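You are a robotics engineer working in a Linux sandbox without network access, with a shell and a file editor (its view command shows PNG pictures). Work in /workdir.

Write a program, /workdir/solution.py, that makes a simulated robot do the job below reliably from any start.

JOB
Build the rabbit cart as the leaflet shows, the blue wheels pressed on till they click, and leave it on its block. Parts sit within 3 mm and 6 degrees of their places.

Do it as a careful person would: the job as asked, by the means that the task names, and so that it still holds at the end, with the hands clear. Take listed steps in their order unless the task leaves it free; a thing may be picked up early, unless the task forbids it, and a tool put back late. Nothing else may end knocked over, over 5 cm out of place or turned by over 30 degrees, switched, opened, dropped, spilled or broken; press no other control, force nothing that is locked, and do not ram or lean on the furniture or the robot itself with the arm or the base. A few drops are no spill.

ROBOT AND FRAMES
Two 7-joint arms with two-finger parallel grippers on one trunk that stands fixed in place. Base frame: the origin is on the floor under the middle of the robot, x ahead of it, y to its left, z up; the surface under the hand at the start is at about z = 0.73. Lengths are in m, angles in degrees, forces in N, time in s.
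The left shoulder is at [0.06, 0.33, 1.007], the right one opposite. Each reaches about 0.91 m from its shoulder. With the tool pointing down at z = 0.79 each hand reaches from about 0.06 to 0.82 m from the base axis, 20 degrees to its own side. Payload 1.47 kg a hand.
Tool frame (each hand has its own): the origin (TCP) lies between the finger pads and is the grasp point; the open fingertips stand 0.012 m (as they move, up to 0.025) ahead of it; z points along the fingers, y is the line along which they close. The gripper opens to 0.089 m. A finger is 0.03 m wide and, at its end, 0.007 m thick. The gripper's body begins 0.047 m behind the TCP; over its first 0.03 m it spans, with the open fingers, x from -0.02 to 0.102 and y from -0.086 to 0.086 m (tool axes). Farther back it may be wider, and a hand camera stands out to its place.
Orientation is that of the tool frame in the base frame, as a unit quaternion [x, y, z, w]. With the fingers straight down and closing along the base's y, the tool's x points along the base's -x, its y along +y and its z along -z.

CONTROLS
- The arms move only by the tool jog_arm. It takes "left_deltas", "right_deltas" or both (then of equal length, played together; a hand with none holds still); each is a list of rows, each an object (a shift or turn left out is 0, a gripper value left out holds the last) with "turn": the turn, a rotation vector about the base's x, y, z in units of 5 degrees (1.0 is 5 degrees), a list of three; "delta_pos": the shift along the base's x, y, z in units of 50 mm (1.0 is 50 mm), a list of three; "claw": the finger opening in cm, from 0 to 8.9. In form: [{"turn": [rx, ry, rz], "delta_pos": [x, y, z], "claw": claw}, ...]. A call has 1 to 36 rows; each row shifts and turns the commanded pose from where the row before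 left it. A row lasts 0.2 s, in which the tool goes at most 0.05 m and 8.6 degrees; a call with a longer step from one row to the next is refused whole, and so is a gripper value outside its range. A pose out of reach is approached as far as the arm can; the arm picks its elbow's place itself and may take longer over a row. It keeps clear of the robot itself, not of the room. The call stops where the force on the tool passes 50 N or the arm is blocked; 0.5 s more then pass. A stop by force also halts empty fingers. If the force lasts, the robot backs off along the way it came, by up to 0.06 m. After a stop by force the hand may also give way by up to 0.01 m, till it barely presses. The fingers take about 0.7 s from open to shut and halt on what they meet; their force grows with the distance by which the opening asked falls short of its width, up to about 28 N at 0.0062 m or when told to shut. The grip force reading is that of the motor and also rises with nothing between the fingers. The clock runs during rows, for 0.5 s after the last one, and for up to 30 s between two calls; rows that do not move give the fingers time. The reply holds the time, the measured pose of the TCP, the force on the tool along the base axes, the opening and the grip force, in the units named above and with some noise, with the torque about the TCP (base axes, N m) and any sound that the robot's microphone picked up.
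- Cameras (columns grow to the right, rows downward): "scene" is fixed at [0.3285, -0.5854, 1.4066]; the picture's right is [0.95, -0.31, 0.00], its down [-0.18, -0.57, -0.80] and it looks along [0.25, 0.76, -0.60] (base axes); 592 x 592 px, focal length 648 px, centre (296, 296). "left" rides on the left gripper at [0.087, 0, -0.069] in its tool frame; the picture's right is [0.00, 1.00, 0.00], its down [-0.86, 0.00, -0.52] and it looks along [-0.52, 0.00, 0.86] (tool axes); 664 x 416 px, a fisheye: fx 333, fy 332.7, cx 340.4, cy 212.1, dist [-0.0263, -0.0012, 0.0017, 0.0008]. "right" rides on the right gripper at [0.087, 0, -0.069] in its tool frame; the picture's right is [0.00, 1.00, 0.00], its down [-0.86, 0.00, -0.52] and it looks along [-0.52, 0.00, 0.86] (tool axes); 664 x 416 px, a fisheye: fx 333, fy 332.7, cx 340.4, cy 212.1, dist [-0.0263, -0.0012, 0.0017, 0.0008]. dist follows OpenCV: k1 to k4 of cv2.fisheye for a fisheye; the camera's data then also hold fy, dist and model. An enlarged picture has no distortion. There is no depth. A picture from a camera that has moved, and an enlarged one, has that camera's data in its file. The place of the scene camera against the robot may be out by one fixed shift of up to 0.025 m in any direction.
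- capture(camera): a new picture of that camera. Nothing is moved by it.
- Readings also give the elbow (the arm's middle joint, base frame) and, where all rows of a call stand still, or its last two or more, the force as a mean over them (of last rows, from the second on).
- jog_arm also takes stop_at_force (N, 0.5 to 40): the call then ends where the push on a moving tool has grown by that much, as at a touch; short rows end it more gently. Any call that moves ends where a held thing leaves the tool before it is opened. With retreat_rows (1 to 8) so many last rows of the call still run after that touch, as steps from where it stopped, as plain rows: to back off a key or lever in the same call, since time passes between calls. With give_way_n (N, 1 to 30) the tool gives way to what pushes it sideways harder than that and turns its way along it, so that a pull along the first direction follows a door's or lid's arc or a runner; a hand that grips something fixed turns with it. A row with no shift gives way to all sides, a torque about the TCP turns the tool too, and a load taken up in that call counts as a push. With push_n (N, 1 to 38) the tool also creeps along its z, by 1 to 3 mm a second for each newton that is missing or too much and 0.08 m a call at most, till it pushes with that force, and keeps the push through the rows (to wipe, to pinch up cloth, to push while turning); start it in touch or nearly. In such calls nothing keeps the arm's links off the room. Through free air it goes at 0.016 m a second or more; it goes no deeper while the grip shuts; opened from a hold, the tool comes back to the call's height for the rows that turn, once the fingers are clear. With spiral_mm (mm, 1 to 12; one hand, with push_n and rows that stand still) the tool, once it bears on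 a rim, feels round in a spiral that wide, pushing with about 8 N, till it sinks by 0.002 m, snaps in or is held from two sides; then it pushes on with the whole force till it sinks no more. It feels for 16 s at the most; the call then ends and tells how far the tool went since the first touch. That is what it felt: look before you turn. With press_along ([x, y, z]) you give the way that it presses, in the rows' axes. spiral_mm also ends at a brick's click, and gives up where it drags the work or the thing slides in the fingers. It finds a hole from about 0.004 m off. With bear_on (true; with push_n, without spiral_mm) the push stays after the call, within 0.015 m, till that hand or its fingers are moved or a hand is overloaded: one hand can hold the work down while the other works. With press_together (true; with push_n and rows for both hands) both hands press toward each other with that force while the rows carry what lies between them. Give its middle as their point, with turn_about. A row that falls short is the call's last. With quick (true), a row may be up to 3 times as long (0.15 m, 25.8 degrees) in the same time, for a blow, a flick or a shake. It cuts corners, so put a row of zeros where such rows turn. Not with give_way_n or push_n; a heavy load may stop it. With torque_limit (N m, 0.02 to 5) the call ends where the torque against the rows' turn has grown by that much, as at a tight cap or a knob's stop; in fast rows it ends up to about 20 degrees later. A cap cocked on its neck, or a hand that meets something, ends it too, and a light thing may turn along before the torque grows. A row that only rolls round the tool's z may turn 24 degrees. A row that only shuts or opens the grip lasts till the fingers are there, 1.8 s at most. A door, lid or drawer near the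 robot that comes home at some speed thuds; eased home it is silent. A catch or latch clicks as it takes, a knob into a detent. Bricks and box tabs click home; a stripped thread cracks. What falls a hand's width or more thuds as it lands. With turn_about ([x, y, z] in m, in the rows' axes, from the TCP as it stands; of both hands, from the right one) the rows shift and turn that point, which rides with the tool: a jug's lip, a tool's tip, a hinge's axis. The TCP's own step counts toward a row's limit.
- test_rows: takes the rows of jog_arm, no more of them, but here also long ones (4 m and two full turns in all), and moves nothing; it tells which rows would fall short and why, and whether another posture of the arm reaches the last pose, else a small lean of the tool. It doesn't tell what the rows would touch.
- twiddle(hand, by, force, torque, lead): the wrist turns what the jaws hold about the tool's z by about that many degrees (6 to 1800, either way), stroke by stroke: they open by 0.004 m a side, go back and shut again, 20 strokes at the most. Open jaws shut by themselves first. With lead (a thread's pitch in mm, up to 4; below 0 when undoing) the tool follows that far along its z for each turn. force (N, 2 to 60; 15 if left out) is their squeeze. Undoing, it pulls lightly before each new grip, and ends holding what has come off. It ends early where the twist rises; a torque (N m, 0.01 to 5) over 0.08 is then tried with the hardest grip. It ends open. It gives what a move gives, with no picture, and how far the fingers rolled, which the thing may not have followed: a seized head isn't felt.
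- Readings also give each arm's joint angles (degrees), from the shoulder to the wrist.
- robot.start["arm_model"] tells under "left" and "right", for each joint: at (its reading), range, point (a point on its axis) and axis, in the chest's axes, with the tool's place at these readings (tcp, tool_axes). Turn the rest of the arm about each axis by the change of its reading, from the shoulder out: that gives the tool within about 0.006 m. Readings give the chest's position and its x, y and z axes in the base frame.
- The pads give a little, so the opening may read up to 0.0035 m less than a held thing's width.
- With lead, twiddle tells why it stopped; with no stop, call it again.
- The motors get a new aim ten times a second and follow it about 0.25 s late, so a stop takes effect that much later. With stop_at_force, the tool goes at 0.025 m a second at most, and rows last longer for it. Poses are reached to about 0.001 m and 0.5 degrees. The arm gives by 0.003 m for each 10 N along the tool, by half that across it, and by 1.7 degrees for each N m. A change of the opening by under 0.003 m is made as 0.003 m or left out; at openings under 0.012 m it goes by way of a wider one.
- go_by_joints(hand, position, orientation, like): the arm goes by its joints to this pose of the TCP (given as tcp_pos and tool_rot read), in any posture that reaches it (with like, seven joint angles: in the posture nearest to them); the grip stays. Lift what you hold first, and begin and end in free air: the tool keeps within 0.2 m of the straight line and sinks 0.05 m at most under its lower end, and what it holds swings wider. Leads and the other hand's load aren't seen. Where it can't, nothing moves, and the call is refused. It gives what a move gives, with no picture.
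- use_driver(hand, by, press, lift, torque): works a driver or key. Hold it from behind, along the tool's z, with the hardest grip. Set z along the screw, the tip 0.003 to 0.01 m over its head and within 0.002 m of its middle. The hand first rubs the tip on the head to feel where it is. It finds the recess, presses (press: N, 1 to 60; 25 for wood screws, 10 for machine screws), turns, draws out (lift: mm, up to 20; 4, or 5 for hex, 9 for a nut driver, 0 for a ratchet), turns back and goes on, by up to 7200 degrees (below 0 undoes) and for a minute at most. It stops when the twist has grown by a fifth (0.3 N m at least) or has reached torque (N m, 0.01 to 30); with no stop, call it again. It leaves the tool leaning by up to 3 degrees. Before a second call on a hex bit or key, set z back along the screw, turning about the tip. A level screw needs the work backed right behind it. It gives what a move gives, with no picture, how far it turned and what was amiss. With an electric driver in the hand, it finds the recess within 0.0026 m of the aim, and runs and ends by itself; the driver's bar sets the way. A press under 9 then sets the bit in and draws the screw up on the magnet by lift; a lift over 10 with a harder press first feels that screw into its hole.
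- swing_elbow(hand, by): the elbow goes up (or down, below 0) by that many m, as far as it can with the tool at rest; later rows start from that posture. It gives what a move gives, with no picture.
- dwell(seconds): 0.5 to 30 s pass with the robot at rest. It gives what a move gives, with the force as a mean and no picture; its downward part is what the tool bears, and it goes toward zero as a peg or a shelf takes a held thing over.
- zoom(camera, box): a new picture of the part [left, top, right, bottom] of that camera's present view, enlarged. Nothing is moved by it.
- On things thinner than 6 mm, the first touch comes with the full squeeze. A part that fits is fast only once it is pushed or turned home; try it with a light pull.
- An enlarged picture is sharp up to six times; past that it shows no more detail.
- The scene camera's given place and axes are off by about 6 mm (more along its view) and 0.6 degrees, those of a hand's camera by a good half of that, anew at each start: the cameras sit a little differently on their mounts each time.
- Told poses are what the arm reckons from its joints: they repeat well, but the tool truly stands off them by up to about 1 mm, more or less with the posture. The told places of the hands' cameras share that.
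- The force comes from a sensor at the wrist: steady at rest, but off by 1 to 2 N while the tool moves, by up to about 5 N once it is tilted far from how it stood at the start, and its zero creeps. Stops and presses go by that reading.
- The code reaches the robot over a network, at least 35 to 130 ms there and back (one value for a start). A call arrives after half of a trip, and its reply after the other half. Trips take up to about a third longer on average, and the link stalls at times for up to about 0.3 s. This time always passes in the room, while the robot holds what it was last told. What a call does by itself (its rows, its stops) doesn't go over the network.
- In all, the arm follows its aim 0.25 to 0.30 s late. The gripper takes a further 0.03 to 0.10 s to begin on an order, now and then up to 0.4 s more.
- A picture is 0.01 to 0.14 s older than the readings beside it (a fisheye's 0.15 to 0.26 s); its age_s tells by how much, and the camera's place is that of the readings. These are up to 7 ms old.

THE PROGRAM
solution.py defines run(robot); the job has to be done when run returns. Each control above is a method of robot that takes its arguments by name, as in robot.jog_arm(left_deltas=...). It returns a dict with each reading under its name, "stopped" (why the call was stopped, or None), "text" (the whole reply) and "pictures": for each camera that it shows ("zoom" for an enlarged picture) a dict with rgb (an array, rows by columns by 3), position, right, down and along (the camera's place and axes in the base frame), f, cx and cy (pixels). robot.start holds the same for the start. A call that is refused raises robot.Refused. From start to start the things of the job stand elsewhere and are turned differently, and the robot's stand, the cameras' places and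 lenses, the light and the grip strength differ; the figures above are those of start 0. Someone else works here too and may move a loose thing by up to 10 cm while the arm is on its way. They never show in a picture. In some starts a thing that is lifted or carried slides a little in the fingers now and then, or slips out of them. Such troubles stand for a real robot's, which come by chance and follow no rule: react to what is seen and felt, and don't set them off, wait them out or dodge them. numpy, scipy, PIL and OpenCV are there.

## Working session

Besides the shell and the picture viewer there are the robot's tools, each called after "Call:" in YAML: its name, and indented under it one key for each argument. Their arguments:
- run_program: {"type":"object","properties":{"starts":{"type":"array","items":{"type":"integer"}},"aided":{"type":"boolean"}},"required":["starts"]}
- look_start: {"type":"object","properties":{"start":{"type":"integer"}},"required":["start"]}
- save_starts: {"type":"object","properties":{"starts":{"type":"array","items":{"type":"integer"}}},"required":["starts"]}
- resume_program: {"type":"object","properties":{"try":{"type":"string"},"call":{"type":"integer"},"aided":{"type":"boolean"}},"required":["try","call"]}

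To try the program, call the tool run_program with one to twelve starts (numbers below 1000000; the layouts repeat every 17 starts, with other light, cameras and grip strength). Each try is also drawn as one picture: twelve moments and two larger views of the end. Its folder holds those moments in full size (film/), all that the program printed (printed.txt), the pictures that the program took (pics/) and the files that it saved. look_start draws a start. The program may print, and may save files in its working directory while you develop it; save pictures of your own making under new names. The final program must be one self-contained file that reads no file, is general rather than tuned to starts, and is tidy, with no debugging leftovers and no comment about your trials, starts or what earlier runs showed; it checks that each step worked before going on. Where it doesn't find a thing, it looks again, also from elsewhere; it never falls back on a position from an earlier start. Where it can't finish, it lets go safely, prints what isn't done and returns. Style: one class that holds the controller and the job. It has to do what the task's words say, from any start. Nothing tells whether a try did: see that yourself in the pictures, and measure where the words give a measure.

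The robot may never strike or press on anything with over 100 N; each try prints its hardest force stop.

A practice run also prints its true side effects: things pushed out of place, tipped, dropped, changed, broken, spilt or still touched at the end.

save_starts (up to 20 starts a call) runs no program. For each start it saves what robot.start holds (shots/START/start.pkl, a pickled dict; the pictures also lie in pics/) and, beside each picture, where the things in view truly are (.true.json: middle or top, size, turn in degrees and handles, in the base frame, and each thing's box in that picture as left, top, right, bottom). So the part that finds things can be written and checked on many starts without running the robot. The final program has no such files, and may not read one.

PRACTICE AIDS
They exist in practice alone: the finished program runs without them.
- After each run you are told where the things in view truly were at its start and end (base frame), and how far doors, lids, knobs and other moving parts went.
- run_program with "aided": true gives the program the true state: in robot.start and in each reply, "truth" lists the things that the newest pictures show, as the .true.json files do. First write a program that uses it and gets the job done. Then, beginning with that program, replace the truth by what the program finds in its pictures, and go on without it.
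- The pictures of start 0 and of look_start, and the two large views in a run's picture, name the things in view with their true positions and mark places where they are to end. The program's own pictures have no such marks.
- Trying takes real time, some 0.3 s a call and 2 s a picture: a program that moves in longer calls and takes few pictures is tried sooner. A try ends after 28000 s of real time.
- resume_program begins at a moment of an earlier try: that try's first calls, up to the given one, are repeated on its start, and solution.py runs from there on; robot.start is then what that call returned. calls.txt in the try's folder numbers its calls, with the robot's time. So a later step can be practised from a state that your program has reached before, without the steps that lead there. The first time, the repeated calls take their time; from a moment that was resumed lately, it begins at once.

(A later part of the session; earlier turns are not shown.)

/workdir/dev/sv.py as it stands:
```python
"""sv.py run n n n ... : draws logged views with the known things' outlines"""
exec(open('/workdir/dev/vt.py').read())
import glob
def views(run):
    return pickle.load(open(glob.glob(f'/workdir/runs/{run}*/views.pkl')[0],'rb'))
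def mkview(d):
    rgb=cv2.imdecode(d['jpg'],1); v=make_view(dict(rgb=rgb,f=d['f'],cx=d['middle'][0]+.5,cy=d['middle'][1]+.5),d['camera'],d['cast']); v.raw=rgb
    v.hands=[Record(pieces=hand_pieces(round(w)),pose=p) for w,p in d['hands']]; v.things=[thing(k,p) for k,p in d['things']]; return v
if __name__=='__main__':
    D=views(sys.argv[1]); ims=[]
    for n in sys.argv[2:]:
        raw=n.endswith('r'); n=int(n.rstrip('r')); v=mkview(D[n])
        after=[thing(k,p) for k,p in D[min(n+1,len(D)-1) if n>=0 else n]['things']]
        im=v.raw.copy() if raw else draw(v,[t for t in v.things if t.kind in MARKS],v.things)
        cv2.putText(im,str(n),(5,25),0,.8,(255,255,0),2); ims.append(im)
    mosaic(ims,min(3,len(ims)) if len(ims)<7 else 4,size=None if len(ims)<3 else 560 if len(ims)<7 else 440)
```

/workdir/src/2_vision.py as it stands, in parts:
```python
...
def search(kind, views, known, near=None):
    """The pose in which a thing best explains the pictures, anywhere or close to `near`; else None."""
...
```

```bash
cd /workdir && grep -nE "search|!!|stopped:|HEARD|fit_part|mount_wheel|make_safe|lay_better" runs/022_start12/log.txt | cut -c1-220 | head -90
```

```text
25:  28.8 make_safe
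38:  48.3  search body  body [45.2  0.1 -0.2] z[-0.   0.1 57.3] x[57.3  0.   0. ] 5.1s
39:  48.3  search axle  axle [-104.8  104.2   25.6] z[ -0.1 -57.3  -0.1] x 3.5s
40:  48.3  search axle  axle [-104.9  249.2   25.5] z[ -0.1 -57.3  -0.3] x 3.0s
41:  48.3  search wheel  wheel [-104.7  -61.    25.7] z[ 0.4 57.3  0.1] x 3.0s
42:  48.3  search wheel  wheel [-104.7 -125.9   25.6] z[ 0.4 57.3 -0.3] x 3.6s
43:  48.3  search carrot  carrot [  60.3 -240.    -0. ] z[-0.2  0.3 57.3] x 3.6s
44:  48.3  search carrot  carrot [ -15.1 -239.4   -0.4] z[ 0.1 -0.4 57.3] x 3.9s
45:  48.3  search rabbit  rabbit [-105.1 -194.7   -0.3] z[ 0.2 -0.1 57.3] x[57.3 -0.2 -0.2] 5.0s
55:  48.3 fit_part the rear axle
112: 116.2 fit_part the front axle
170: 153.7 mount_wheel the rear blue wheel
219: 194.9    stopped: stopped in row 4 (right hand): the force on the tool changed by as much as was asked; the commanded pose now lies on the row's line, as far along as the tool got
263: 227.3   HEARD snap
282: 239.3 mount_wheel the front blue wheel
364: 316.9   stopped: stopped in row 3 (left hand): the force on the tool passed its limit at 50 N (the readings are from after the stop); the commanded pose is now the measured one
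381: 330.1  search axle near None 0.8s
382: 330.1  !! mount_wheel the axle is not where it was expected
383: 330.1 make_safe
412: 361.7  search body  body [90.1 72.9  1.3] z[ 3.6  8.6 56.5] x[22.5 51.9 -9.4] 5.4s
413: 361.7  search axle  axle [28.7 57.3 38.5] z[ 52.5 -23.    1.3] x 4.5s
414: 361.7  search axle  axle [ 66.6 136.3  25.5] z[ 52.5 -22.9   0.3] x 4.6s
415: 361.7  search wheel  wheel [-58.2 -50.2  10.1] z[ -9.5  -0.3 -56.5] x 4.4s
416: 361.7  search wheel  None 3.3s
429: 422.0  search wheel  None 13.9s
438: 422.0 fit_part the body on its block
459: 464.1   !! insert the body has slid too far in the fingers
460: 464.1  !! fit_part the body has slid too far in the fingers
461: 464.1 make_safe
469: 476.8     stopped: stopped in row 2 (left hand): the force on the tool changed by as much as was asked; the commanded pose now lies on the row's line, as far along as the tool got
497: 505.3  search axle  axle [-43.7 245.4  25.6] z[ -0.9 -57.3  -1.9] x 4.4s
498: 505.3  search axle  None 4.8s
499: 505.3  search wheel  wheel [ 45.4 153.5  25.6] z[ 0.5 57.3 -0.1] x 4.8s
512: 557.5  search axle  axle [ 46.1 243.7  25. ] z[ -0.6 -57.3   0.6] x 14.3s
522: 557.5 fit_part the body on its block
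536: 590.3   !! pick the fingers did not close on the body as planned
537: 590.3  !! fit_part the fingers did not close on the body as planned
538: 590.3 make_safe
571: 616.0 fit_part the body on its block
585: 635.9   !! pick the fingers did not close on the body as planned
586: 635.9  !! fit_part the fingers did not close on the body as planned
587: 635.9 make_safe
620: 661.7 fit_part the body on its block
634: 682.6   !! pick the fingers did not close on the body as planned
635: 682.6  !! fit_part the fingers did not close on the body as planned
636: 682.6 make_safe
669: 708.0 fit_part the body on its block
683: 727.6   !! pick the fingers did not close on the body as planned
684: 727.6  !! fit_part the fingers did not close on the body as planned
685: 727.6 make_safe
```

View /workdir/runs/022_start12/film.png

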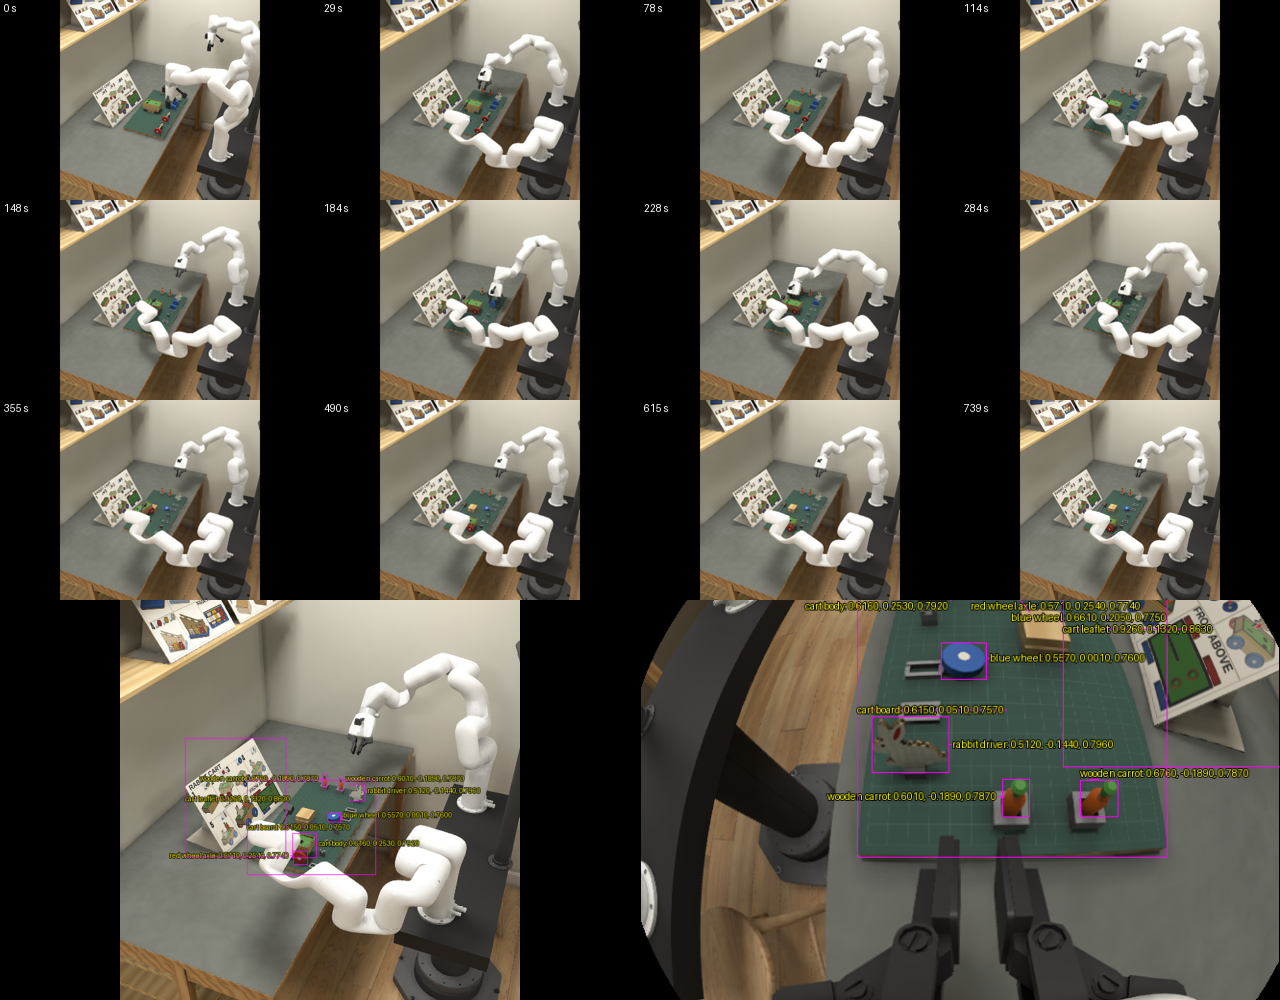

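```bash
cd /workdir && sed -n 236,382p runs/022_start12/log.txt | cut -c1-250
```

```text
 200.7   =feel True e [-0.4  0.3 -0. ] [0. 0. 0.] F [-0.   0.3 -0.3]  0.0s
 200.7    look#33 right f305 located [-0.1 -0.1  0.1]
 200.7    fit wheel agree 0.87/47 d [ 0.  -0.1  0.1] [-0.4 -0.   0. ]
 200.7    fit body agree 0.95/631 d [-0.  -0.1 -0. ] [-0.2 -0.   0. ]
 200.7   =watch_entry {'gap': 2.89, 'miss': 1.49, 'angle': 0.05} grip [ 5.3  0.2 17.4] [48.2 -0.1 30.9] body [45.9 -0.1  0.3] z[ 0.   0.2 57.3] x[57.3  0.8 -0. ] 0.4s
 200.7   let_go
 202.5    =claw right 59.8 60.4 0.0s
 204.5  touch_cap right wheel
 206.0   =claw right 0 0.0 0.0s
 212.2    =feel True e [-0.1  0.  -1.3] [-0.1  0.  -0.1] F [0.2 0.4 0. ]  0.0s
 212.2   =travel right [  92.6 -102.1   35.3](h91 l45,1) e [-0.1  0.  -1.3] [-0.1  0.  -0.1] F [0.2 0.4 0. ]  0.0s
 212.2   look#34 right f340 located [-0.  -0.3 -0.2]
 212.2   fit wheel agree 0.35/113 d [ 0.1  0.  -0. ] [0.  0.1 0.1]
 212.2   fit wheel agree 0.80/107 d [ 0.1 -0.6 -0.2] [ 8.9 -0.5  1.7]
 212.2   fit body agree 0.88/565 d [ 0.2  0.3 -0.2] [ 0.3 -0.1 -0.1]
 214.3   =settle e [ 0.3 -0.3 -0.2] [ 0.3 -0.1  0.2] F [0.5 0.4 0.2]  0.0s
 215.7   =feel True e [-0.1  0.2  0.9] [-0.5  0.2 -0.3] F [0.5 0.3 0.2]  0.0s
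 215.7  press dict dict
 216.9   both [92.1 79.6 35. ] [0.  0.5 0. ] [ 92.  -79.4  35.5] [ 0.3 -0.3  0.3]
 218.0   both [93.3 80.5 35. ] [0.2 2.5 0. ] [ 93.5 -78.3  35.3] [ 0.2 -2.5  0.2]
 219.2   both [93.2 80.4 35.8] [0.5 5.2 0. ] [ 93.  -78.1  35.6] [ 0.4 -5.1  0. ]
 220.3   both [93.1 80.3 35.6] [ 0.1  6.4 -0.1] [ 93.3 -78.   35.4] [ 0.4 -6.5 -0.1]
 221.5   both [93.4 79.9 35.2] [-0.3  8.8  0. ] [ 93.8 -78.2  36. ] [ 0.3 -8.6  0.1]
 222.7   both [93.8 80.  35. ] [-0.2 10.8  0. ] [ 93.  -77.9  36.5] [  0.4 -10.5   0.1]
 223.8   both [93.2 79.9 35.2] [-0.3 12.7  0.4] [ 93.2 -77.9  35.5] [  0.4 -12.6   0.3]
 225.0   both [93.4 79.8 35.2] [-0.4 15.1  0.4] [ 94.  -78.   35.5] [  0.5 -14.4   0.4]
 226.1   both [92.7 80.5 34.8] [-0.2 16.5  0.2] [ 93.  -77.4  36.8] [  0.6 -16.2   0.3]
 227.3   HEARD snap
 227.3   both [93.8 79.6 35.6] [ 0.2 18.  -0.1] [ 92.6 -77.2  36. ] [  0.1 -17.6   0.5]
 228.4   both [92.2 79.6 35.1] [ 0.1 17.2 -0.3] [ 92.2 -77.4  36. ] [  0.3 -16.9   0.3]
 229.6   both [91.1 80.  35.7] [-0.1 14.4  0. ] [ 90.6 -76.8  35.8] [  0.7 -14.4  -0.1]
 230.8   both [91.5 79.9 35.5] [ 0.1 12.   0. ] [ 90.6 -77.   36.4] [  0.6 -11.7   0. ]
 231.9   both [90.6 80.2 35.4] [ 0.3  8.2 -0.1] [ 90.3 -77.   36.3] [ 0.8 -8.4 -0.4]
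 233.1   both [91.5 80.1 35.2] [-0.2  5.4 -0.1] [ 90.4 -77.3  36.2] [ 0.4 -6.1 -0.1]
 234.2   both [91.4 80.4 35.3] [ 0.   3.7 -0.3] [ 91.4 -77.2  36.2] [ 0.5 -4.3  0.2]
 235.4   both [92.5 80.1 34.9] [-0.2  3.5 -0.2] [ 91.5 -77.6  36.2] [ 0.6 -3.5  0.2]
 236.5   both [92.2 80.3 35.4] [-0.1  3.2 -0.2] [ 91.7 -77.4  35.9] [ 1.  -3.1  0.2]
 237.7   both [92.4 80.3 35.3] [-0.1  2.2 -0.1] [ 92.7 -77.3  35.9] [ 0.8 -2.1  0.2]
 239.3   both [91.  94.5 35.5] [-0.  -0.2 -0.1] [ 91.8 -91.7  36.3] [0.6 0.4 0.4]
 239.3  =press True 0.1s
 239.3  look#35 left f339 located [0.2 0.3 0.3]
 239.3  fit axle agree 1.00/111 d [ 1.   1.7 -0.1] [ 0.6 -0.  -0.3]
 239.3  fit body agree 0.94/675 d [-0.   0.7 -0. ] [-0.   0.1 -0.7]
 239.3  look#36 right f337 located [-0.1  0.4  0.1]
 239.3  fit wheel agree 0.94/109 d [-0.   1.6  0.7] [-7.8  0.  -2.6]
 239.3  fit body agree 0.86/712 d [ 0.1 -0.4 -0.1] [-0.  -0.1 -0.1]
 239.3 mount_wheel the front blue wheel
 239.3  choose the front blue wheel
 239.3   =plan wheel plan wheel (51, 1, 290) cost 2.5 pad [ 9.5  0.  17.7] tool [-104.8 -140.8   39. ] (h90 l20,-0) -> (h90 l20,-0) 0.5s
 239.3  touch_cap left axle 0.00269
 242.2   =claw left 0 0.0 0.0s
 245.8    =feel True e [ 0.2  0.  -0.3] [0.  0.  0.2] F [ 0.1 -0.4  0.1]  0.0s
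 245.8   =travel left [  0.5 101.2  34.5](h-90 l-45,-0) e [ 0.2  0.  -0.3] [0.  0.  0.2] F [ 0.1 -0.4  0.1]  0.1s
 245.8   look#37 left f344 located [-0.3 -0.4 -0.8]
 245.8   fit axle agree 1.00/114 d [1.2 0.9 0.4] [-0.3 -0.2  0.1]
 245.8   fit body agree 0.98/443 d [-0.1  0.1  0. ] [-0.2  0.1  0. ]
 250.1   =settle e [ 0.3 -0.5 -0.1] [ 0.1 -0.1 -0.4] F [-0.3 -0.5 -0.3]  0.0s
 251.4   =feel True e [ 0.1  0.4 -0.4] [-0.2  0.1  0. ] F [-0.  -0.4 -0.3]  0.0s
 251.4  look#38 left f310 located [-0.  -0.3  0.1]
 251.4  fit axle agree 0.16/80 d [-0.1 -0.2  0.2] [0.2 0.1 0.3]
 251.4  fit axle agree 0.99/82 d [-0.1 -3.2  0.3] [-0.5  0.5  0.4]
 251.4  fit body agree 0.90/710 d [0.1 0.1 0.1] [ 0.1 -0.1  0.1]
 251.4  pick plan wheel (51, 1, 290) cost 2.5 pad [ 9.5  0.  17.7] tool [-104.8 -140.8   39. ] (h90 l20,-0) -> (h90 l20,-0)
 253.8   =claw right 64 64.39999999999999 0.0s
 258.1    =feel True e [0.4 0.5 0. ] [-0.2 -0.1  0.1] F [0.5 0.3 0. ]  0.0s
 258.1   =travel right [-104.8 -140.8   84. ](h90 l20,-0) e [0.4 0.5 0. ] [-0.2 -0.1  0.1] F [0.5 0.3 0. ]  0.2s
 258.1   look#39 right f531 located [0.2 0.  0.6]
 258.1   fit wheel agree 0.89/95 d [-0.1  0.2 -0.1] [-0.  -0.3  0.3]
 262.9   =feel True e [ 0.1  0.  -0.1] [-0.2 -0.1  0.1] F [0.5 0.2 0. ]  0.0s
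 262.9   =settle e [ 0.1  0.  -0.1] [-0.2 -0.1  0.1] F [0.5 0.2 0. ]  0.0s
 264.2   =claw right 0 50.8 0.0s
 264.2  insert the front blue wheel ['right']
 264.2   lift
 268.2   =travel right [  1.5 -87.   58.3](h90 l20,-0) e [-0.  -0.1 -0.3] [ 0.1  0.3 -0. ] F [0.2 0.3 0. ]  0.1s
 268.2    look#40 right f303 located [ 0.2  0.1 -0.2]
 268.2    fit wheel agree 0.90/104 d [ 0.1 -0.4  0.5] [ 0.1  0.  -0.1]
 268.2    fit body agree 0.95/311 d [0.2 0.  0.4] [ 0.2 -0.2 -0. ]
 268.2   =watch_entry {'gap': 28.27, 'miss': 14.02, 'angle': 0.11} grip [ 9.4 -0.1 16.9] [53.9 -0.1 19.4] body [46.4  0.7  0.5] z[-0.1 -0.1 57.3] x[57.3  0.1  0.1] 0.4s
 270.6    =feel True e [0.3 0.8 0.3] [ 0.2 -0.1 -0.1] F [0.4 0.3 0. ]  0.0s
 270.6    =settle e [0.3 0.8 0.3] [ 0.2 -0.1 -0.1] F [0.4 0.3 0. ]  0.0s
 270.6     look#41 right f295 located [-0.4 -0.4  0.1]
 270.6     fit wheel agree 0.71/62 d [ 0.  -1.   0.5] [ 0.7 -0.  -0. ]
 270.6     fit wheel agree 0.71/65 d [ 0.1 -2.6 -0.2] [-2.3 -0.1 -0.5]
 270.6     fit body agree 0.94/499 d [-0.3 -0.7 -0.3] [-0.6  0.2  0.1]
 270.6    =watch_entry {'gap': 15.57, 'miss': 0.52, 'angle': 1.53} grip [ 8.6 -0.1 16.2] [54.1 -0.1 18.7] body [46.1  0.   0.2] z[ 0.1  0.5 57.3] x[57.3  0.2 -0.1] 0.6s
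 270.6   =line_up 15 {'gap': 15.57, 'miss': 0.52, 'angle': 1.53} 0.6s
 273.0   =feel True e [ 0.5 -1.9  0.3] [-0.1 -0.1 -0.1] F [ 0.2 -2.5  0. ]  0.0s
 273.0    look#42 right f297 located [0.2 0.3 0.2]
 273.0    fit wheel agree 0.97/38 d [ 0.  -0.3  0.4] [-0.2 -0.  -0.1]
 273.0    fit body agree 0.95/626 d [0.1 0.6 0. ] [ 0.4 -0.  -0. ]
 273.0   =watch_entry {'gap': 4.94, 'miss': 1.9, 'angle': 0.92} grip [ 8.4 -0.1 15.6] [54.1 -0.  18.9] body [46.3  0.6  0.2] z[ 0.1  0.1 57.3] x[57.3  0.1 -0.1] 0.4s
 273.0   let_go
 274.7    =claw right 59.8 60.4 0.0s
 276.6  touch_cap right wheel
 278.0   =claw right 0 0.0 0.0s
 284.4    =feel True e [-0.1  0.1  0.1] [-0.1  0.1  0.2] F [0.4 0.4 0.3]  0.0s
 284.4   =travel right [   2.2 -102.1   38.2](h90 l45,0) e [-0.1  0.1  0.1] [-0.1  0.1  0.2] F [0.4 0.4 0.3]  0.0s
 284.4   look#43 right f343 located [ 0.   0.2 -0.5]
 284.4   fit wheel agree 0.06/111 d [-0.6  0.3 -0. ] [ 0.3 -0.1  0.5]
 284.4   fit wheel agree 0.96/105 d [ 0.1 -5.3 -7.1] [0.6 1.7 0.1]
 284.4   fit body agree 0.98/465 d [-0.1  0.6 -0.2] [0.6 0.  0.1]
 286.4   =settle e [ 0.2  0.3 -0.2] [-0.1 -0.2 -0.4] F [0.2 0.2 0.2]  0.0s
 287.6   =feel True e [-0.3 -0.   0.1] [-0.  -0.1  0.1] F [ 0.4 -0.2 -0.2]  0.0s
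 287.6  press dict dict
 288.9   both [ 2.3 81.9 34.6] [ 0.1  0.9 -0.3] [  1.9 -83.5  31.1] [ 0.6 -0.7 -0.2]
 290.0   both [ 2.8 81.8 34.8] [ 0.1  2.5 -0.5] [  3.4 -83.4  31. ] [-0.6 -4.   0. ]
 291.2   both [ 3.3 81.5 34.9] [-0.1  3.8 -0.5] [  3.8 -83.4  30.7] [-0.7 -6.4  0.1]
 292.3   both [ 3.6 81.3 34.5] [0.3 6.  0.4] [  3.1 -83.3  30.4] [-0.7 -8.3 -0.1]
 293.5   both [ 3.4 80.8 34.6] [ 0.4  7.7 -0.4] [  2.9 -83.3  30.1] [ -0.8 -11.   -0.2]
 294.6   both [ 3.4 80.2 34.6] [ 0.4  9.4 -0.2] [  3.5 -83.5  30.2] [ -1.6 -13.4  -0.3]
 295.8   both [ 3.4 80.1 34.6] [ 0.3 10.2 -0.3] [  3.4 -83.3  30.5] [ -1.9 -15.2  -0.4]
 297.0   both [ 3.2 80.  34.7] [-0.2 11.7 -0.2] [  3.  -83.2  30.5] [ -1.8 -17.3  -0.4]
 298.1   both [ 2.7 80.  34.7] [ 0.5 12.6  0. ] [  2.6 -83.   30.9] [ -1.6 -18.7  -0.9]
 299.3   both [ 3.2 79.5 34.4] [-0.5 14.7  1. ] [  2.7 -82.8  30.9] [ -2.7 -21.8  -0.6]
 300.4   both [ 3.2 79.7 34.4] [ 0.1 15.3  0.1] [  2.5 -82.6  31. ] [ -3.1 -23.8  -0.3]
 301.6   both [ 3.1 79.3 34.5] [ 0.3 16.5  0. ] [  2.6 -82.6  30.6] [ -4.3 -25.9  -0.2]
 302.8   both [ 2.8 78.5 34.2] [ 0.7 17.2  0.1] [  2.5 -82.6  30.3] [ -4.2 -27.6  -0.6]
 303.9   both [ 2.7 78.2 35.4] [ 0.8 17.9 -0.1] [  2.4 -82.4  30.2] [ -5.3 -30.1  -1. ]
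 305.1   both [ 3.  78.2 35.1] [ 0.1 18.8  0.9] [  2.3 -82.1  30.5] [ -5.3 -30.8  -1.5]
 306.2   both [ 3.1 78.2 35.4] [ 1.5 18.8  0.2] [  2.2 -81.8  31.1] [ -6.6 -33.3  -1.7]
 307.4   both [ 3.2 78.  35.2] [ 1.1 20.4  0.8] [  2.3 -81.2  30.9] [ -6.9 -35.1  -1.9]
 308.6   both [ 3.2 77.8 35.2] [ 2.4 20.5  0.9] [  2.1 -80.   29.9] [ -7.6 -35.8  -2.6]
 309.7   both [ 3.3 77.9 34.6] [ 1.7 23.1  1.3] [  1.8 -79.4  30.9] [ -8.  -37.6  -3. ]
 310.9   both [ 3.3 78.1 34.9] [ 1.8 26.2  1.3] [  1.7 -78.6  30.3] [ -8.8 -39.3  -3.9]
 312.0   both [ 3.1 77.9 35.4] [ 1.1 28.3  1.8] [  1.6 -78.6  30.3] [ -6.6 -36.6  -6.9]
 313.2   both [ 2.9 77.9 35.4] [ 0.5 32.5  2.8] [  1.6 -78.6  30.8] [ -5.4 -35.2  -8.4]
 314.4   both [ 2.6 77.8 35.3] [ 3.2 29.1  2.2] [  1.9 -78.8  31.7] [ -3.4 -31.9  -9.4]
 315.5   both [ 2.  78.3 35.3] [ 4.6 25.1  2.9] [  1.5 -78.7  32.1] [ -3.  -28.3 -10.4]
 316.9   stopped: stopped in row 3 (left hand): the force on the tool passed its limit at 50 N (the readings are from after the stop); the commanded pose is now the measured one
 316.9   both [-0.7 75.8 35.4] [-1.1 -1.5 -0.2] [  0.1 -74.6  35.3] [1.4 1.4 1.1]
 318.1   both [ 2.8 75.9 35. ] [-0.  -0.1 -0.2] [  2.4 -74.7  31.5] [ 0.6  0.8 -0.2]
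 319.3   both [ 2.5 73.3 34. ] [-0.5 -0.3 -0.1] [  2.5 -71.9  31.8] [ 0.6  0.4 -0.1]
 320.4   both [ 2.3 71.4 35. ] [-0.  -0.4  0. ] [  1.8 -69.8  31.8] [0.8 0.4 0.2]
 321.6   both [ 1.7 67.5 34.9] [-0.5 -0.1 -0.3] [  2.  -67.3  32. ] [0.8 0.2 0.2]
 322.8   both [ 1.5 66.  34.2] [-0.1 -0.3 -0.4] [  1.8 -64.2  31.9] [ 0.6  0.6 -0.2]
 323.9   both [ 2.9 63.2 34.3] [-0.1 -0.4 -0.5] [  1.8 -62.1  31.8] [0.7 0.5 0.1]
 325.1   both [ 1.5 60.6 35.2] [-0.1 -0.2 -0.4] [  2.1 -60.1  31.8] [0.7 0.5 0. ]
 326.2   both [ 2.5 58.9 34.1] [-0.4 -0.2 -0.5] [  2.  -57.8  31.8] [0.5 0.4 0. ]
 327.4   both [ 2.1 56.6 35.3] [-0.5  0.1 -0.3] [  1.3 -55.8  31.9] [0.5 0.7 0.1]
 328.6   both [ 1.6 55.2 34.3] [-0.  -0.2 -0.3] [  2.2 -53.9  32.1] [0.4 0.5 0.1]
 330.1   both [ 1.8 71.4 34.3] [-0.2 -0.2 -0.2] [  2.4 -70.3  31.4] [0.6 0.6 0.2]
 330.1  =press False 0.1s
 330.1  look#44 left f312 located [-0.5 -0.4  0.2]
 330.1  fit axle agree 0.00/80 d [0. 0. 0.] [0. 0. 0.]
 330.1  fit axle agree 0.00/50 d [ 1.3 -0.   3.6] [ 8.6 -0.4  0.5]
 330.1  search axle near None 0.8s
 330.1  !! mount_wheel the axle is not where it was expected
```

```bash
cd /workdir && cat > dev/wh.py <<'E'
import sys,glob,re
for f in sorted(sum((glob.glob(f'/workdir/runs/{a}*/log.txt') for a in sys.argv[1:]),[])):
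    L=open(f).read().split('\n'); on=False
    print('#####',f)
    for l in L:
        if re.search(r'insert the .* blue',l): on=True; print(l.strip()[:60]); continue
        if on and (re.search(r'press dict|!!',l)): on=False; print('   ',l.strip()[:100])
        if on and re.search(r'fit wheel|=feel|=watch_entry|let_go',l):
            s=l.strip()[6:].strip(); s=re.sub(r' body \[.*','',s); s=re.sub(r'stopped in.*','STOP',s)
            print('     ',s[:130])
E
python dev/wh.py 022_start10 022_start14 022_start1/ | head -150
```

```text
##### /workdir/runs/022_start10/log.txt
196.5  insert the rear blue wheel ['right']
      =feel True e [0.4 0.3 0.6] [-0.2 -0.1  0.1] F [ 0.  -0.2 -0.1]  0.0s
      fit wheel agree 0.86/86 d [-0.1 -0.1  0.1] [-0.6  0.   0.1]
      =watch_entry {'gap': 27.73, 'miss': 14.34, 'angle': 0.8} grip [ 9.7 -0.1 16.9] [49.3 -0.3 29.2]
      =feel True e [-0.4 -0.1  0.1] [0.3 0.3 0.2] F [ 0.1 -0.4 -0.2]  0.0s
      fit wheel agree 0.96/77 d [-0.1 -0.2  0.1] [-0.1  0.   0.1]
      =watch_entry {'gap': 15.23, 'miss': 0.56, 'angle': 0.24} grip [ 9.6 -0.1 16.7] [49.2 -0.3 29.3]
      =feel False e [ 1.1 -4.9 -0.1] [0. 0. 0.] F [ 0.  -0.6 -0.2] STOP
      fit wheel agree 0.99/72 d [-0.  -0.1  0.4] [-0.  0.  0.]
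      =watch_entry {'gap': 7.94, 'miss': 1.14, 'angle': 0.45} grip [ 9.7 -0.1 16.3] [49.2 -0.4 29.3]
      fit wheel agree 0.99/77 d [-0.   0.2 -0.1] [-0.1 -0.   0. ]
      =watch_entry {'gap': 14.7, 'miss': 1.63, 'angle': 0.3} grip [ 9.9 -0.2 16.5] [49.2 -0.4 29.4]
      =feel True e [ 0.3 -1.   0.5] [-0.   0.3 -0.3] F [-0.2 -0.  -0.9]  0.0s
      fit wheel agree 0.95/79 d [-0.1  0.   0.1] [-0.  0.  0.]
      =watch_entry {'gap': 15.95, 'miss': 0.8, 'angle': 0.29} grip [ 9.9 -0.3 16.5] [49.2 -0.4 29.4]
      =feel True e [ 0.1  0.3 -0.4] [0. 0. 0.] F [ 0.  -0.3  0. ]  0.0s
      fit wheel agree 0.96/50 d [-0.  -0.2 -0.2] [-0.1 -0.   0. ]
      =watch_entry {'gap': 3.01, 'miss': 1.45, 'angle': 0.33} grip [ 9.6 -0.3 16.5] [49.1 -0.4 29.5]
      let_go
      =feel True e [ 0.3  0.1 -0.8] [ 0.2 -0.  -0.2] F [-0.3 -0.4 -0.1]  0.0s
      fit wheel agree 0.34/106 d [ 0.  -0.5 -0.7] [-1.  -0.  -0.5]
      fit wheel agree 0.49/102 d [ 0.2 -2.5 -0.9] [ 4.3 -1.5  1.5]
    226.5   !! touch_cap the wheel is not where it was expected
362.6  insert the front blue wheel ['right']
      fit wheel agree 0.94/94 d [-0.1  0.1  0.2] [ 0.1  0.  -0. ]
      =watch_entry {'gap': 27.89, 'miss': 14.8, 'angle': 0.38} grip [12.5 -0.1 18.8] [53.9 -0.  19.5]
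      =feel True e [ 0.1 -0.1  0.5] [-0.   0.2  0. ] F [-0.4 -0.2 -0.4]  0.0s
      fit wheel agree 0.87/86 d [-0.1 -0.   0.1] [-0.  -0.   0.1]
      =watch_entry {'gap': 15.13, 'miss': 0.41, 'angle': 0.37} grip [12.5 -0.2 18.7] [53.9 -0.1 19.5]
      =feel True e [ 0.4  0.2 -0.3] [0. 0. 0.] F [-0.4 -0.1 -0.2]  0.0s
      fit wheel agree 0.97/38 d [-0.1 -0.1  0.3] [ 0.  -0.   0.1]
      =watch_entry {'gap': 2.97, 'miss': 0.65, 'angle': 0.57} grip [12.5 -0.3 18.3] [53.9 -0.2 19.5]
      let_go
      =feel True e [0.3 0.4 0.5] [-0.1  0.   0.3] F [-0.4  0.1  0.1]  0.0s
      fit wheel agree 1.00/104 d [-0.3 -0.3 -1. ] [0.9 0.2 0.1]
      =feel True e [-0.1 -0.2  0.3] [ 0.2 -0.3  0.1] F [-0.   0.2  0. ]  0.0s
    387.2  press dict dict
##### /workdir/runs/022_start14/log.txt
188.5  insert the rear blue wheel ['right']
      =feel True e [ 0.   0.4 -0.4] [0.3 0.1 0. ] F [ 0.7 -0.6 -0.9]  0.0s
      fit wheel agree 0.81/93 d [ 0.1 -0.3 -0.3] [-0.4 -0.  -0.2]
      =watch_entry {'gap': 27.64, 'miss': 13.1, 'angle': 0.11} grip [ 9.7 -0.3 18.2] [49.4 -0.5 29. ]
      =feel True e [-0.1 -0.   0.4] [ 0.   0.1 -0.1] F [ 0.5 -0.8 -0.4]  0.0s
      fit wheel agree 0.85/87 d [ 0.1  0.1 -0.3] [ 0.1 -0.  -0.1]
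      =watch_entry {'gap': 14.92, 'miss': 0.38, 'angle': 0.24} grip [ 9.7 -0.2 18.5] [49.5 -0.4 28.9]
      =feel False e [ 0.9 -5.5 -0.1] [0. 0. 0.] F [ 0.8 -1.3 -0.3] STOP
      fit wheel agree 0.97/79 d [ 0.  -0.1  0.3] [ 0.1 -0.  -0.1]
      =watch_entry {'gap': 8.53, 'miss': 0.97, 'angle': 0.59} grip [ 9.7 -0.2 18.3] [49.5 -0.4 28.8]
      fit wheel agree 0.86/87 d [ 0.1  0.2 -0.3] [-0.1 -0.  -0. ]
      =watch_entry {'gap': 15.08, 'miss': 1.38, 'angle': 0.53} grip [ 9.7 -0.1 18.6] [49.5 -0.3 28.9]
      =feel True e [0.1 0.4 0. ] [-0.   0.1 -0. ] F [ 0.6 -0.5 -0.6]  0.0s
      fit wheel agree 0.92/86 d [ 0.  -0.2  0.4] [-0.1 -0.  -0. ]
      =watch_entry {'gap': 14.51, 'miss': 0.72, 'angle': 0.04} grip [ 9.7 -0.1 18.2] [49.4 -0.3 29. ]
      =feel True e [-0.6 -0.6  0.1] [0. 0. 0.] F [ 0.5 -0.8 -0.6]  0.0s
      fit wheel agree 1.00/48 d [0.  0.2 0.3] [-0.5  0.   0.1]
      =watch_entry {'gap': 3.62, 'miss': 0.61, 'angle': 0.23} grip [10.  -0.1 18. ] [49.2 -0.3 29.4]
      let_go
      =feel True e [ 0.   0.3 -1.2] [-0.   0.   0.2] F [ 0.8 -0.3 -0.3]  0.0s
      fit wheel agree 0.35/108 d [-0.  -0.1 -0.9] [-1.3 -0.1 -0.6]
      fit wheel agree 0.53/103 d [-0.1 -2.2 -1.8] [ 5.2 -1.2 -0.3]
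    218.5   !! touch_cap the wheel is not where it was expected
```

```bash
cd /workdir && grep -nE "search|!!|HEARD|fit_part|mount_wheel|lay_better|=plan" runs/022_start14/log.txt | cut -c1-200 | head -70; awk '$1>216 && $1<220' runs/022_start14/log.txt | cut -c1-200;  awk '$1>224 && $1<227' runs/022_start10/log.txt | cut -c1-200
```

```text
38:  51.7  search body  body [45.2  0.1 -0.2] z[-0.   0.1 57.3] x[57.3  0.   0. ] 4.4s
39:  51.7  search axle  axle [-104.8  104.2   25.6] z[ -0.1 -57.3  -0.1] x 3.5s
40:  51.7  search axle  axle [-104.9  249.1   25.3] z[ -0.1 -57.3  -0.2] x 3.6s
41:  51.7  search wheel  wheel [-104.7  -61.    25.6] z[ 0.6 57.3 -0.2] x 3.6s
42:  51.7  search wheel  wheel [-104.8 -126.    25.6] z[ 0.3 57.3 -0.3] x 3.6s
43:  51.7  search carrot  carrot [  60.1 -239.8   -0.3] z[ 0.1  0.1 57.3] x 3.1s
44:  51.7  search carrot  carrot [ -14.8 -240.5   -0.8] z[-0.   0.7 57.3] x 3.4s
45:  51.7  search rabbit  rabbit [-104.9 -194.7   -0.3] z[ 0.1 -0.1 57.3] x[57.3 -0.3 -0.1] 4.9s
55:  51.7 fit_part the rear axle
58:  51.7   =plan axle plan axle (51, 1, 310) cost 1.0 pad [ 9.5  0.  17.7] tool [-104.8  122.8   33.1] (h-90 l-40,0) -> (h-90 l-40,-0) 0.4s
59:  51.7   =plan axle plan axle (51, 1, 310) cost 1.0 pad [ 9.5  0.  17.7] tool [-104.9  267.7   32.8] (h-90 l-40,0) -> (h-90 l-40,-0) 0.4s
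106: 120.8 fit_part the front axle
109: 120.8   =plan axle plan axle (51, 1, 310) cost 1.0 pad [ 9.5  0.  17.7] tool [-104.9  267.7   32.8] (h-90 l-40,0) -> (h-90 l-40,0) 0.3s
164: 160.2 mount_wheel the rear blue wheel
166: 160.2   =plan wheel plan wheel (51, 1, 300) cost 1.8 pad [ 9.5  0.  17.7] tool [-104.9  -78.    36.2] (h89 l30,-0) -> (h90 l30,-0) 0.4s
167: 160.2   =plan wheel plan wheel (51, 1, 290) cost 2.5 pad [ 9.5  0.  17.7] tool [-104.9 -140.9   39. ] (h90 l20,-0) -> (h90 l20,-0) 0.4s
237: 218.5   search wheel near None 0.6s
238: 218.5   !! touch_cap the wheel is not where it was expected
239: 218.5  !! mount_wheel the wheel is not where it was expected
274: 246.0 mount_wheel the rear blue wheel
306: 280.3   HEARD snap
350: 318.9  search wheel  wheel [ 91.  -44.5  30.3] z[  0.4 -57.3  -0.4] x 3.2s
360: 318.9 mount_wheel the rear blue wheel
362: 318.9   =plan wheel None 10.1s
363: 318.9   =plan wheel None 2.8s
364: 318.9   lay_better wheel right
365: 318.9    =plan wheel plan wheel (51, 1, 270) cost 0.0 pad [-2.   0.  12.2] tool [-104.8 -123.9   37.7] (h90 l-1,0) -> (h90 l-0,-0) 0.1s
389: 371.2   =plan wheel None 12.1s
390: 371.2   =plan wheel None 3.4s
391: 371.2   lay_better wheel right
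392: 371.2    =plan wheel plan wheel (51, 1, 270) cost 0.0 pad [-2.   0.  12.2] tool [  20.2 -137.4   37.8] (h90 l-0,0) -> (h90 l-0,-0) 0.1s
415: 417.0   =plan wheel None 12.0s
416: 417.0   =plan wheel None 3.8s
417: 417.0   lay_better wheel right
418: 417.0    =plan wheel plan wheel (51, 1, 270) cost 0.0 pad [-2.   0.  12.2] tool [  20.3 -138.4   37.9] (h90 l-0,0) -> (h90 l-0,-0) 0.1s
441: 463.5   =plan wheel None 12.8s
442: 463.5   =plan wheel None 3.8s
443: 463.5   lay_better wheel right
444: 463.5    =plan wheel plan wheel (51, 1, 270) cost 0.0 pad [-2.   0.  12.2] tool [  20.2 -138.    37.9] (h90 l-0,-0) -> (h90 l-0,-0) 0.1s
467: 512.1   !! choose the wheel lies where it cannot be gripped
468: 512.1  !! mount_wheel the wheel lies where it cannot be gripped
498: 527.1 mount_wheel the rear blue wheel
500: 527.1   =plan wheel None 13.9s
501: 527.1   =plan wheel None 4.0s
502: 527.1   lay_better wheel right
503: 527.1    =plan wheel plan wheel (51, 1, 270) cost 0.0 pad [-2.   0.  12.2] tool [  20.7 -137.7   37.7] (h90 l0,0) -> (h90 l-0,-0) 0.1s
526: 577.0   =plan wheel None 13.1s
527: 577.0   =plan wheel None 3.9s
528: 577.0   lay_better wheel right
529: 577.0    =plan wheel plan wheel (51, 1, 270) cost 0.0 pad [-2.   0.  12.2] tool [  19.7 -137.3   37.7] (h90 l-0,-0) -> (h90 l-0,-0) 0.1s
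552: 624.4   =plan wheel None 13.6s
553: 624.4   =plan wheel None 3.9s
554: 624.4   lay_better wheel right
555: 624.4    =plan wheel plan wheel (51, 1, 270) cost 0.0 pad [-2.   0.  12.2] tool [  20.1 -137.7   37.9] (h90 l-0,0) -> (h90 l-0,-0) 0.1s
578: 671.6   =plan wheel None 13.0s
579: 671.6   =plan wheel None 4.0s
580: 671.6   lay_better wheel right
581: 671.6    =plan wheel plan wheel (51, 1, 270) cost 0.0 pad [-2.   0.  12.2] tool [  20.6 -137.4   37.8] (h90 l-0,-0) -> (h90 l-0,-0) 0.1s
604: 718.1   !! choose the wheel lies where it cannot be gripped
605: 718.1  !! mount_wheel the wheel lies where it cannot be gripped
635: 733.0 mount_wheel the rear blue wheel
637: 733.0   =plan wheel None 11.6s
638: 733.0   =plan wheel None 3.8s
639: 733.0   lay_better wheel right
640: 733.0    =plan wheel plan wheel (51, 1, 270) cost 0.0 pad [-2.   0.  12.2] tool [  19.3 -138.    38.2] (h90 l1,0) -> (h90 l-0,-0) 0.1s
663: 779.9   =plan wheel None 11.0s
664: 779.9   =plan wheel None 3.0s
665: 779.9   lay_better wheel right
666: 779.9    =plan wheel plan wheel (51, 1, 270) cost 0.0 pad [-2.   0.  12.2] tool [  17.4 -137.5   38.2] (h90 l-0,-0) -> (h90 l-0,-0) 0.1s
690: 824.5   =plan wheel None 11.5s
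 218.5    =feel True e [ 0.   0.3 -1.2] [-0.   0.   0.2] F [ 0.8 -0.3 -0.3]  0.0s
 218.5   =travel right [  90.6 -102.3   36.4](h90 l45,0) e [ 0.   0.3 -1.2] [-0.   0.   0.2] F [ 0.8 -0.3 -0.3]  0.0s
 218.5   look#32 right f338 located [-0.1  0.2 -0.1]
 218.5   fit wheel agree 0.35/108 d [-0.  -0.1 -0.9] [-1.3 -0.1 -0.6]
 218.5   fit wheel agree 0.53/103 d [-0.1 -2.2 -1.8] [ 5.2 -1.2 -0.3]
 218.5   search wheel near None 0.6s
 218.5   !! touch_cap the wheel is not where it was expected
 218.5  !! mount_wheel the wheel is not where it was expected
 218.5 make_safe
 218.5  park left
 226.5    =feel True e [ 0.3  0.1 -0.8] [ 0.2 -0.  -0.2] F [-0.3 -0.4 -0.1]  0.0s
 226.5   =travel right [  92.2 -102.6   35.7](h90 l45,0) e [ 0.3  0.1 -0.8] [ 0.2 -0.  -0.2] F [-0.3 -0.4 -0.1]  0.0s
 226.5   look#33 right f341 located [ 0.2  0.1 -0. ]
 226.5   fit wheel agree 0.34/106 d [ 0.  -0.5 -0.7] [-1.  -0.  -0.5]
 226.5   fit wheel agree 0.49/102 d [ 0.2 -2.5 -0.9] [ 4.3 -1.5  1.5]
 226.5   search wheel near None 0.9s
 226.5   !! touch_cap the wheel is not where it was expected
 226.5  !! mount_wheel the wheel is not where it was expected
 226.5 make_safe
 226.5  park left
```

```bash
cd /workdir && sed -n 274,360p runs/022_start14/log.txt | cut -c1-200 | grep -v both; python dev/sv.py 022_start14 31r 32r 33r 41r 42r 43r
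```

```text
 246.0 mount_wheel the rear blue wheel
 246.0  touch_cap left axle 0.00037
 249.5   =claw left 0 0.0 0.0s
 254.8    =feel True e [ 0.1 -0.5 -0. ] [-0.2  0.3  0.2] F [-0.   0.2  0. ]  0.0s
 254.8   =travel left [90.8 98.4 35.3](h-90 l-45,-0) e [ 0.1 -0.5 -0. ] [-0.2  0.3  0.2] F [-0.   0.2  0. ]  0.1s
 254.8   look#37 left f344 located [0.1 0.9 0.1]
 254.8   fit axle agree 1.00/108 d [-0.  0.  0.] [0.1 0.  0.2]
 254.8   fit body agree 0.98/595 d [-0.1  0.3  0.3] [0.1 0.  0.1]
 256.7   =settle e [ 0.1  0.5 -0.1] [ 0.  -0.5  0.3] F [-0.   0.2 -0.1]  0.0s
 258.1   =feel True e [ 0.2 -0.4  0.2] [ 0.1  0.  -0.3] F [ 0.3  0.2 -0.1]  0.0s
 258.1  look#38 left f312 located [-0.1 -0.2 -0.1]
 258.1  fit axle agree 0.97/79 d [-0.1 -1.5  0. ] [-0.4  0.   0.2]
 258.1  fit body agree 0.87/770 d [-0.  -0.1 -0. ] [-0.  0. -0.]
 258.1  touch_cap right wheel
 260.1   =claw right 0 0.0 0.0s
 265.9    =feel True e [ 0.2 -0.5  0. ] [ 0.1 -0.1 -0.2] F [ 0.7 -0.9 -0.5]  0.0s
 265.9   =travel right [  90.4 -102.8   34.8](h90 l45,0) e [ 0.2 -0.5  0. ] [ 0.1 -0.1 -0.2] F [ 0.7 -0.9 -0.5]  0.1s
 265.9   look#39 right f343 located [-0.1  0.1  0.1]
 265.9   fit wheel agree 0.52/97 d [ 0.5 -0.6 -0.6] [1.1 0.  0. ]
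 265.9   fit wheel agree 0.87/89 d [ 0.5 -1.8 -1.2] [ 4.6 -0.2 -0.1]
 265.9   fit body agree 0.97/615 d [ 0.1 -0.3 -0.1] [ 0.1 -0.1 -0.1]
 268.0   =settle e [-0.2  0.2 -0.4] [0.1 0.  0.4] F [ 0.7 -0.8 -0.4]  0.0s
 269.2   =feel True e [ 0.2 -0.3 -0. ] [-0.4  0.2 -0. ] F [ 0.6 -0.9 -0.2]  0.0s
 269.2  press dict dict
 280.3   HEARD snap
 291.7  =press True 0.1s
 291.7  look#40 left f337 located [-0.   0.1  0. ]
 291.7  fit axle agree 1.00/106 d [ 0.6  0.5 -0.1] [ 0.4 -0.   0. ]
 291.7  fit body agree 0.95/638 d [0.2 0.7 0.1] [-0.   0.1 -0.2]
 291.7  look#41 right f330 located [ 0.  -0.2  0. ]
 291.7  fit wheel agree 0.25/89 d [ 0.5 -1.3 -0.1] [ 2.9  0.1 -0.2]
 291.7  fit wheel agree 0.91/58 d [0.8 2.5 1.8] [14.2  0.5 -0.7]
 291.7  fit body agree 0.89/634 d [ 0.  -0.3 -0. ] [-0.  -0.1 -0.1]
 291.7 make_safe
 291.7  park left
 296.7   =travel left [-50. 330. 180.](h-90 l-50,-0) e [-0.5  0.6  0.3] [ 0.1 -0.1  0. ] F [ 0.   0.  -0.2]  0.1s
 298.8   =claw left 14 13.899999999999999 0.0s
 298.8  park right
 302.3   =travel right [ -50. -330.  180.](h90 l50,-0) e [ 0.2 -0.4  0.5] [-0.1  0.1 -0.3] F [ 1.1 -0.8 -0.3]  0.1s
 304.4   =claw right 14 13.899999999999999 0.0s
 305.6  look#42 left f316 located [-0.  -0.   0.1]
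 308.1  look#43 left f315 located [ 0.1 -0.5 -0.1]
 308.1  park left
 310.8   =travel left [-50. 330. 180.](h-90 l-50,-0) e [-0.1  0.1  0.3] [-0.4 -0.   0. ] F [ 0.2  0.1 -0.3]  0.0s
 312.9  look#44 right f318 located [-0.1  0.1  0.2]
 315.4  look#45 right f316 located [ 0.   0.2 -0.2]
 315.4  park right
 318.1   =travel right [ -50. -330.  180.](h90 l50,-0) e [ 0.  -0.5 -0.4] [ 0.  -0.   0.1] F [ 0.8 -0.4 -0.7]  0.0s
 318.9  fit body agree 0.80/1108 d [-0.1  0.2 -0.3] [-0.   0.1  0. ]
 318.9  fit axle agree 0.98/111 d [0.  0.  0.1] [ 0.  -0.  -0.2]
 318.9  fit axle agree 0.98/122 d [ 0.7  0.7 -0.1] [ 0.   0.  -0.4]
 318.9  fit wheel agree 0.25/67 d [ 0.2 -0.3 -0.2] [ 0.1  0.1 -0.2]
 318.9  fit wheel agree 0.24/83 d [ 0.5 -0.3 -1. ] [-3.   1.2 -2.8]
 318.9  fit wheel agree 0.92/105 d [-0. -0. -0.] [-0.1 -0.1  0.1]
 318.9  fit carrot agree 0.93/67 d [-0.   0.1  0.1] [ 0.1 -0.  -0. ]
 318.9  fit carrot agree 0.82/56 d [0.1 0.1 0. ] [ 0.1 -0.1 -0. ]
 318.9  fit rabbit agree 0.68/222 d [-0.1 -0.1  0. ] [-0.1  0.1  0. ]
 318.9  fit rabbit agree 0.68/223 d [-0.1 -0.1  0. ] [-0.1  0.1  0. ]
 318.9  search wheel  wheel [ 91.  -44.5  30.3] z[  0.4 -57.3  -0.4] x 3.2s
 318.9 =survey 
        body [45.9  0.4 -0.2] z[-0.  -0.  57.3] x[57.3 -0.2  0. ] 
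        axle [91.1 45.7 30.2] z[ -0.2 -57.3   0.3] x 
        axle [ 1.3 48.4 29.7] z[ -0.3 -57.3   1.4] x 
        wheel [-104.8 -126.    25.5] z[ 0.3 57.3 -0.6] x 
        carrot [  60.2 -239.6   -0.3] z[-0.  -0.1 57.3] x 
        carrot [ -14.8 -240.    -0.8] z[-0.1  0.3 57.3] x 
        rabbit [-104.8 -194.6   -0.2] z[-0.1 -0.1 57.3] x[57.3 -0.3  0.1] 
        wheel [ 91.  -44.5  30.3] z[  0.4 -57.3  -0.4] x 6.4s
 318.9 mount_wheel the rear blue wheel
```

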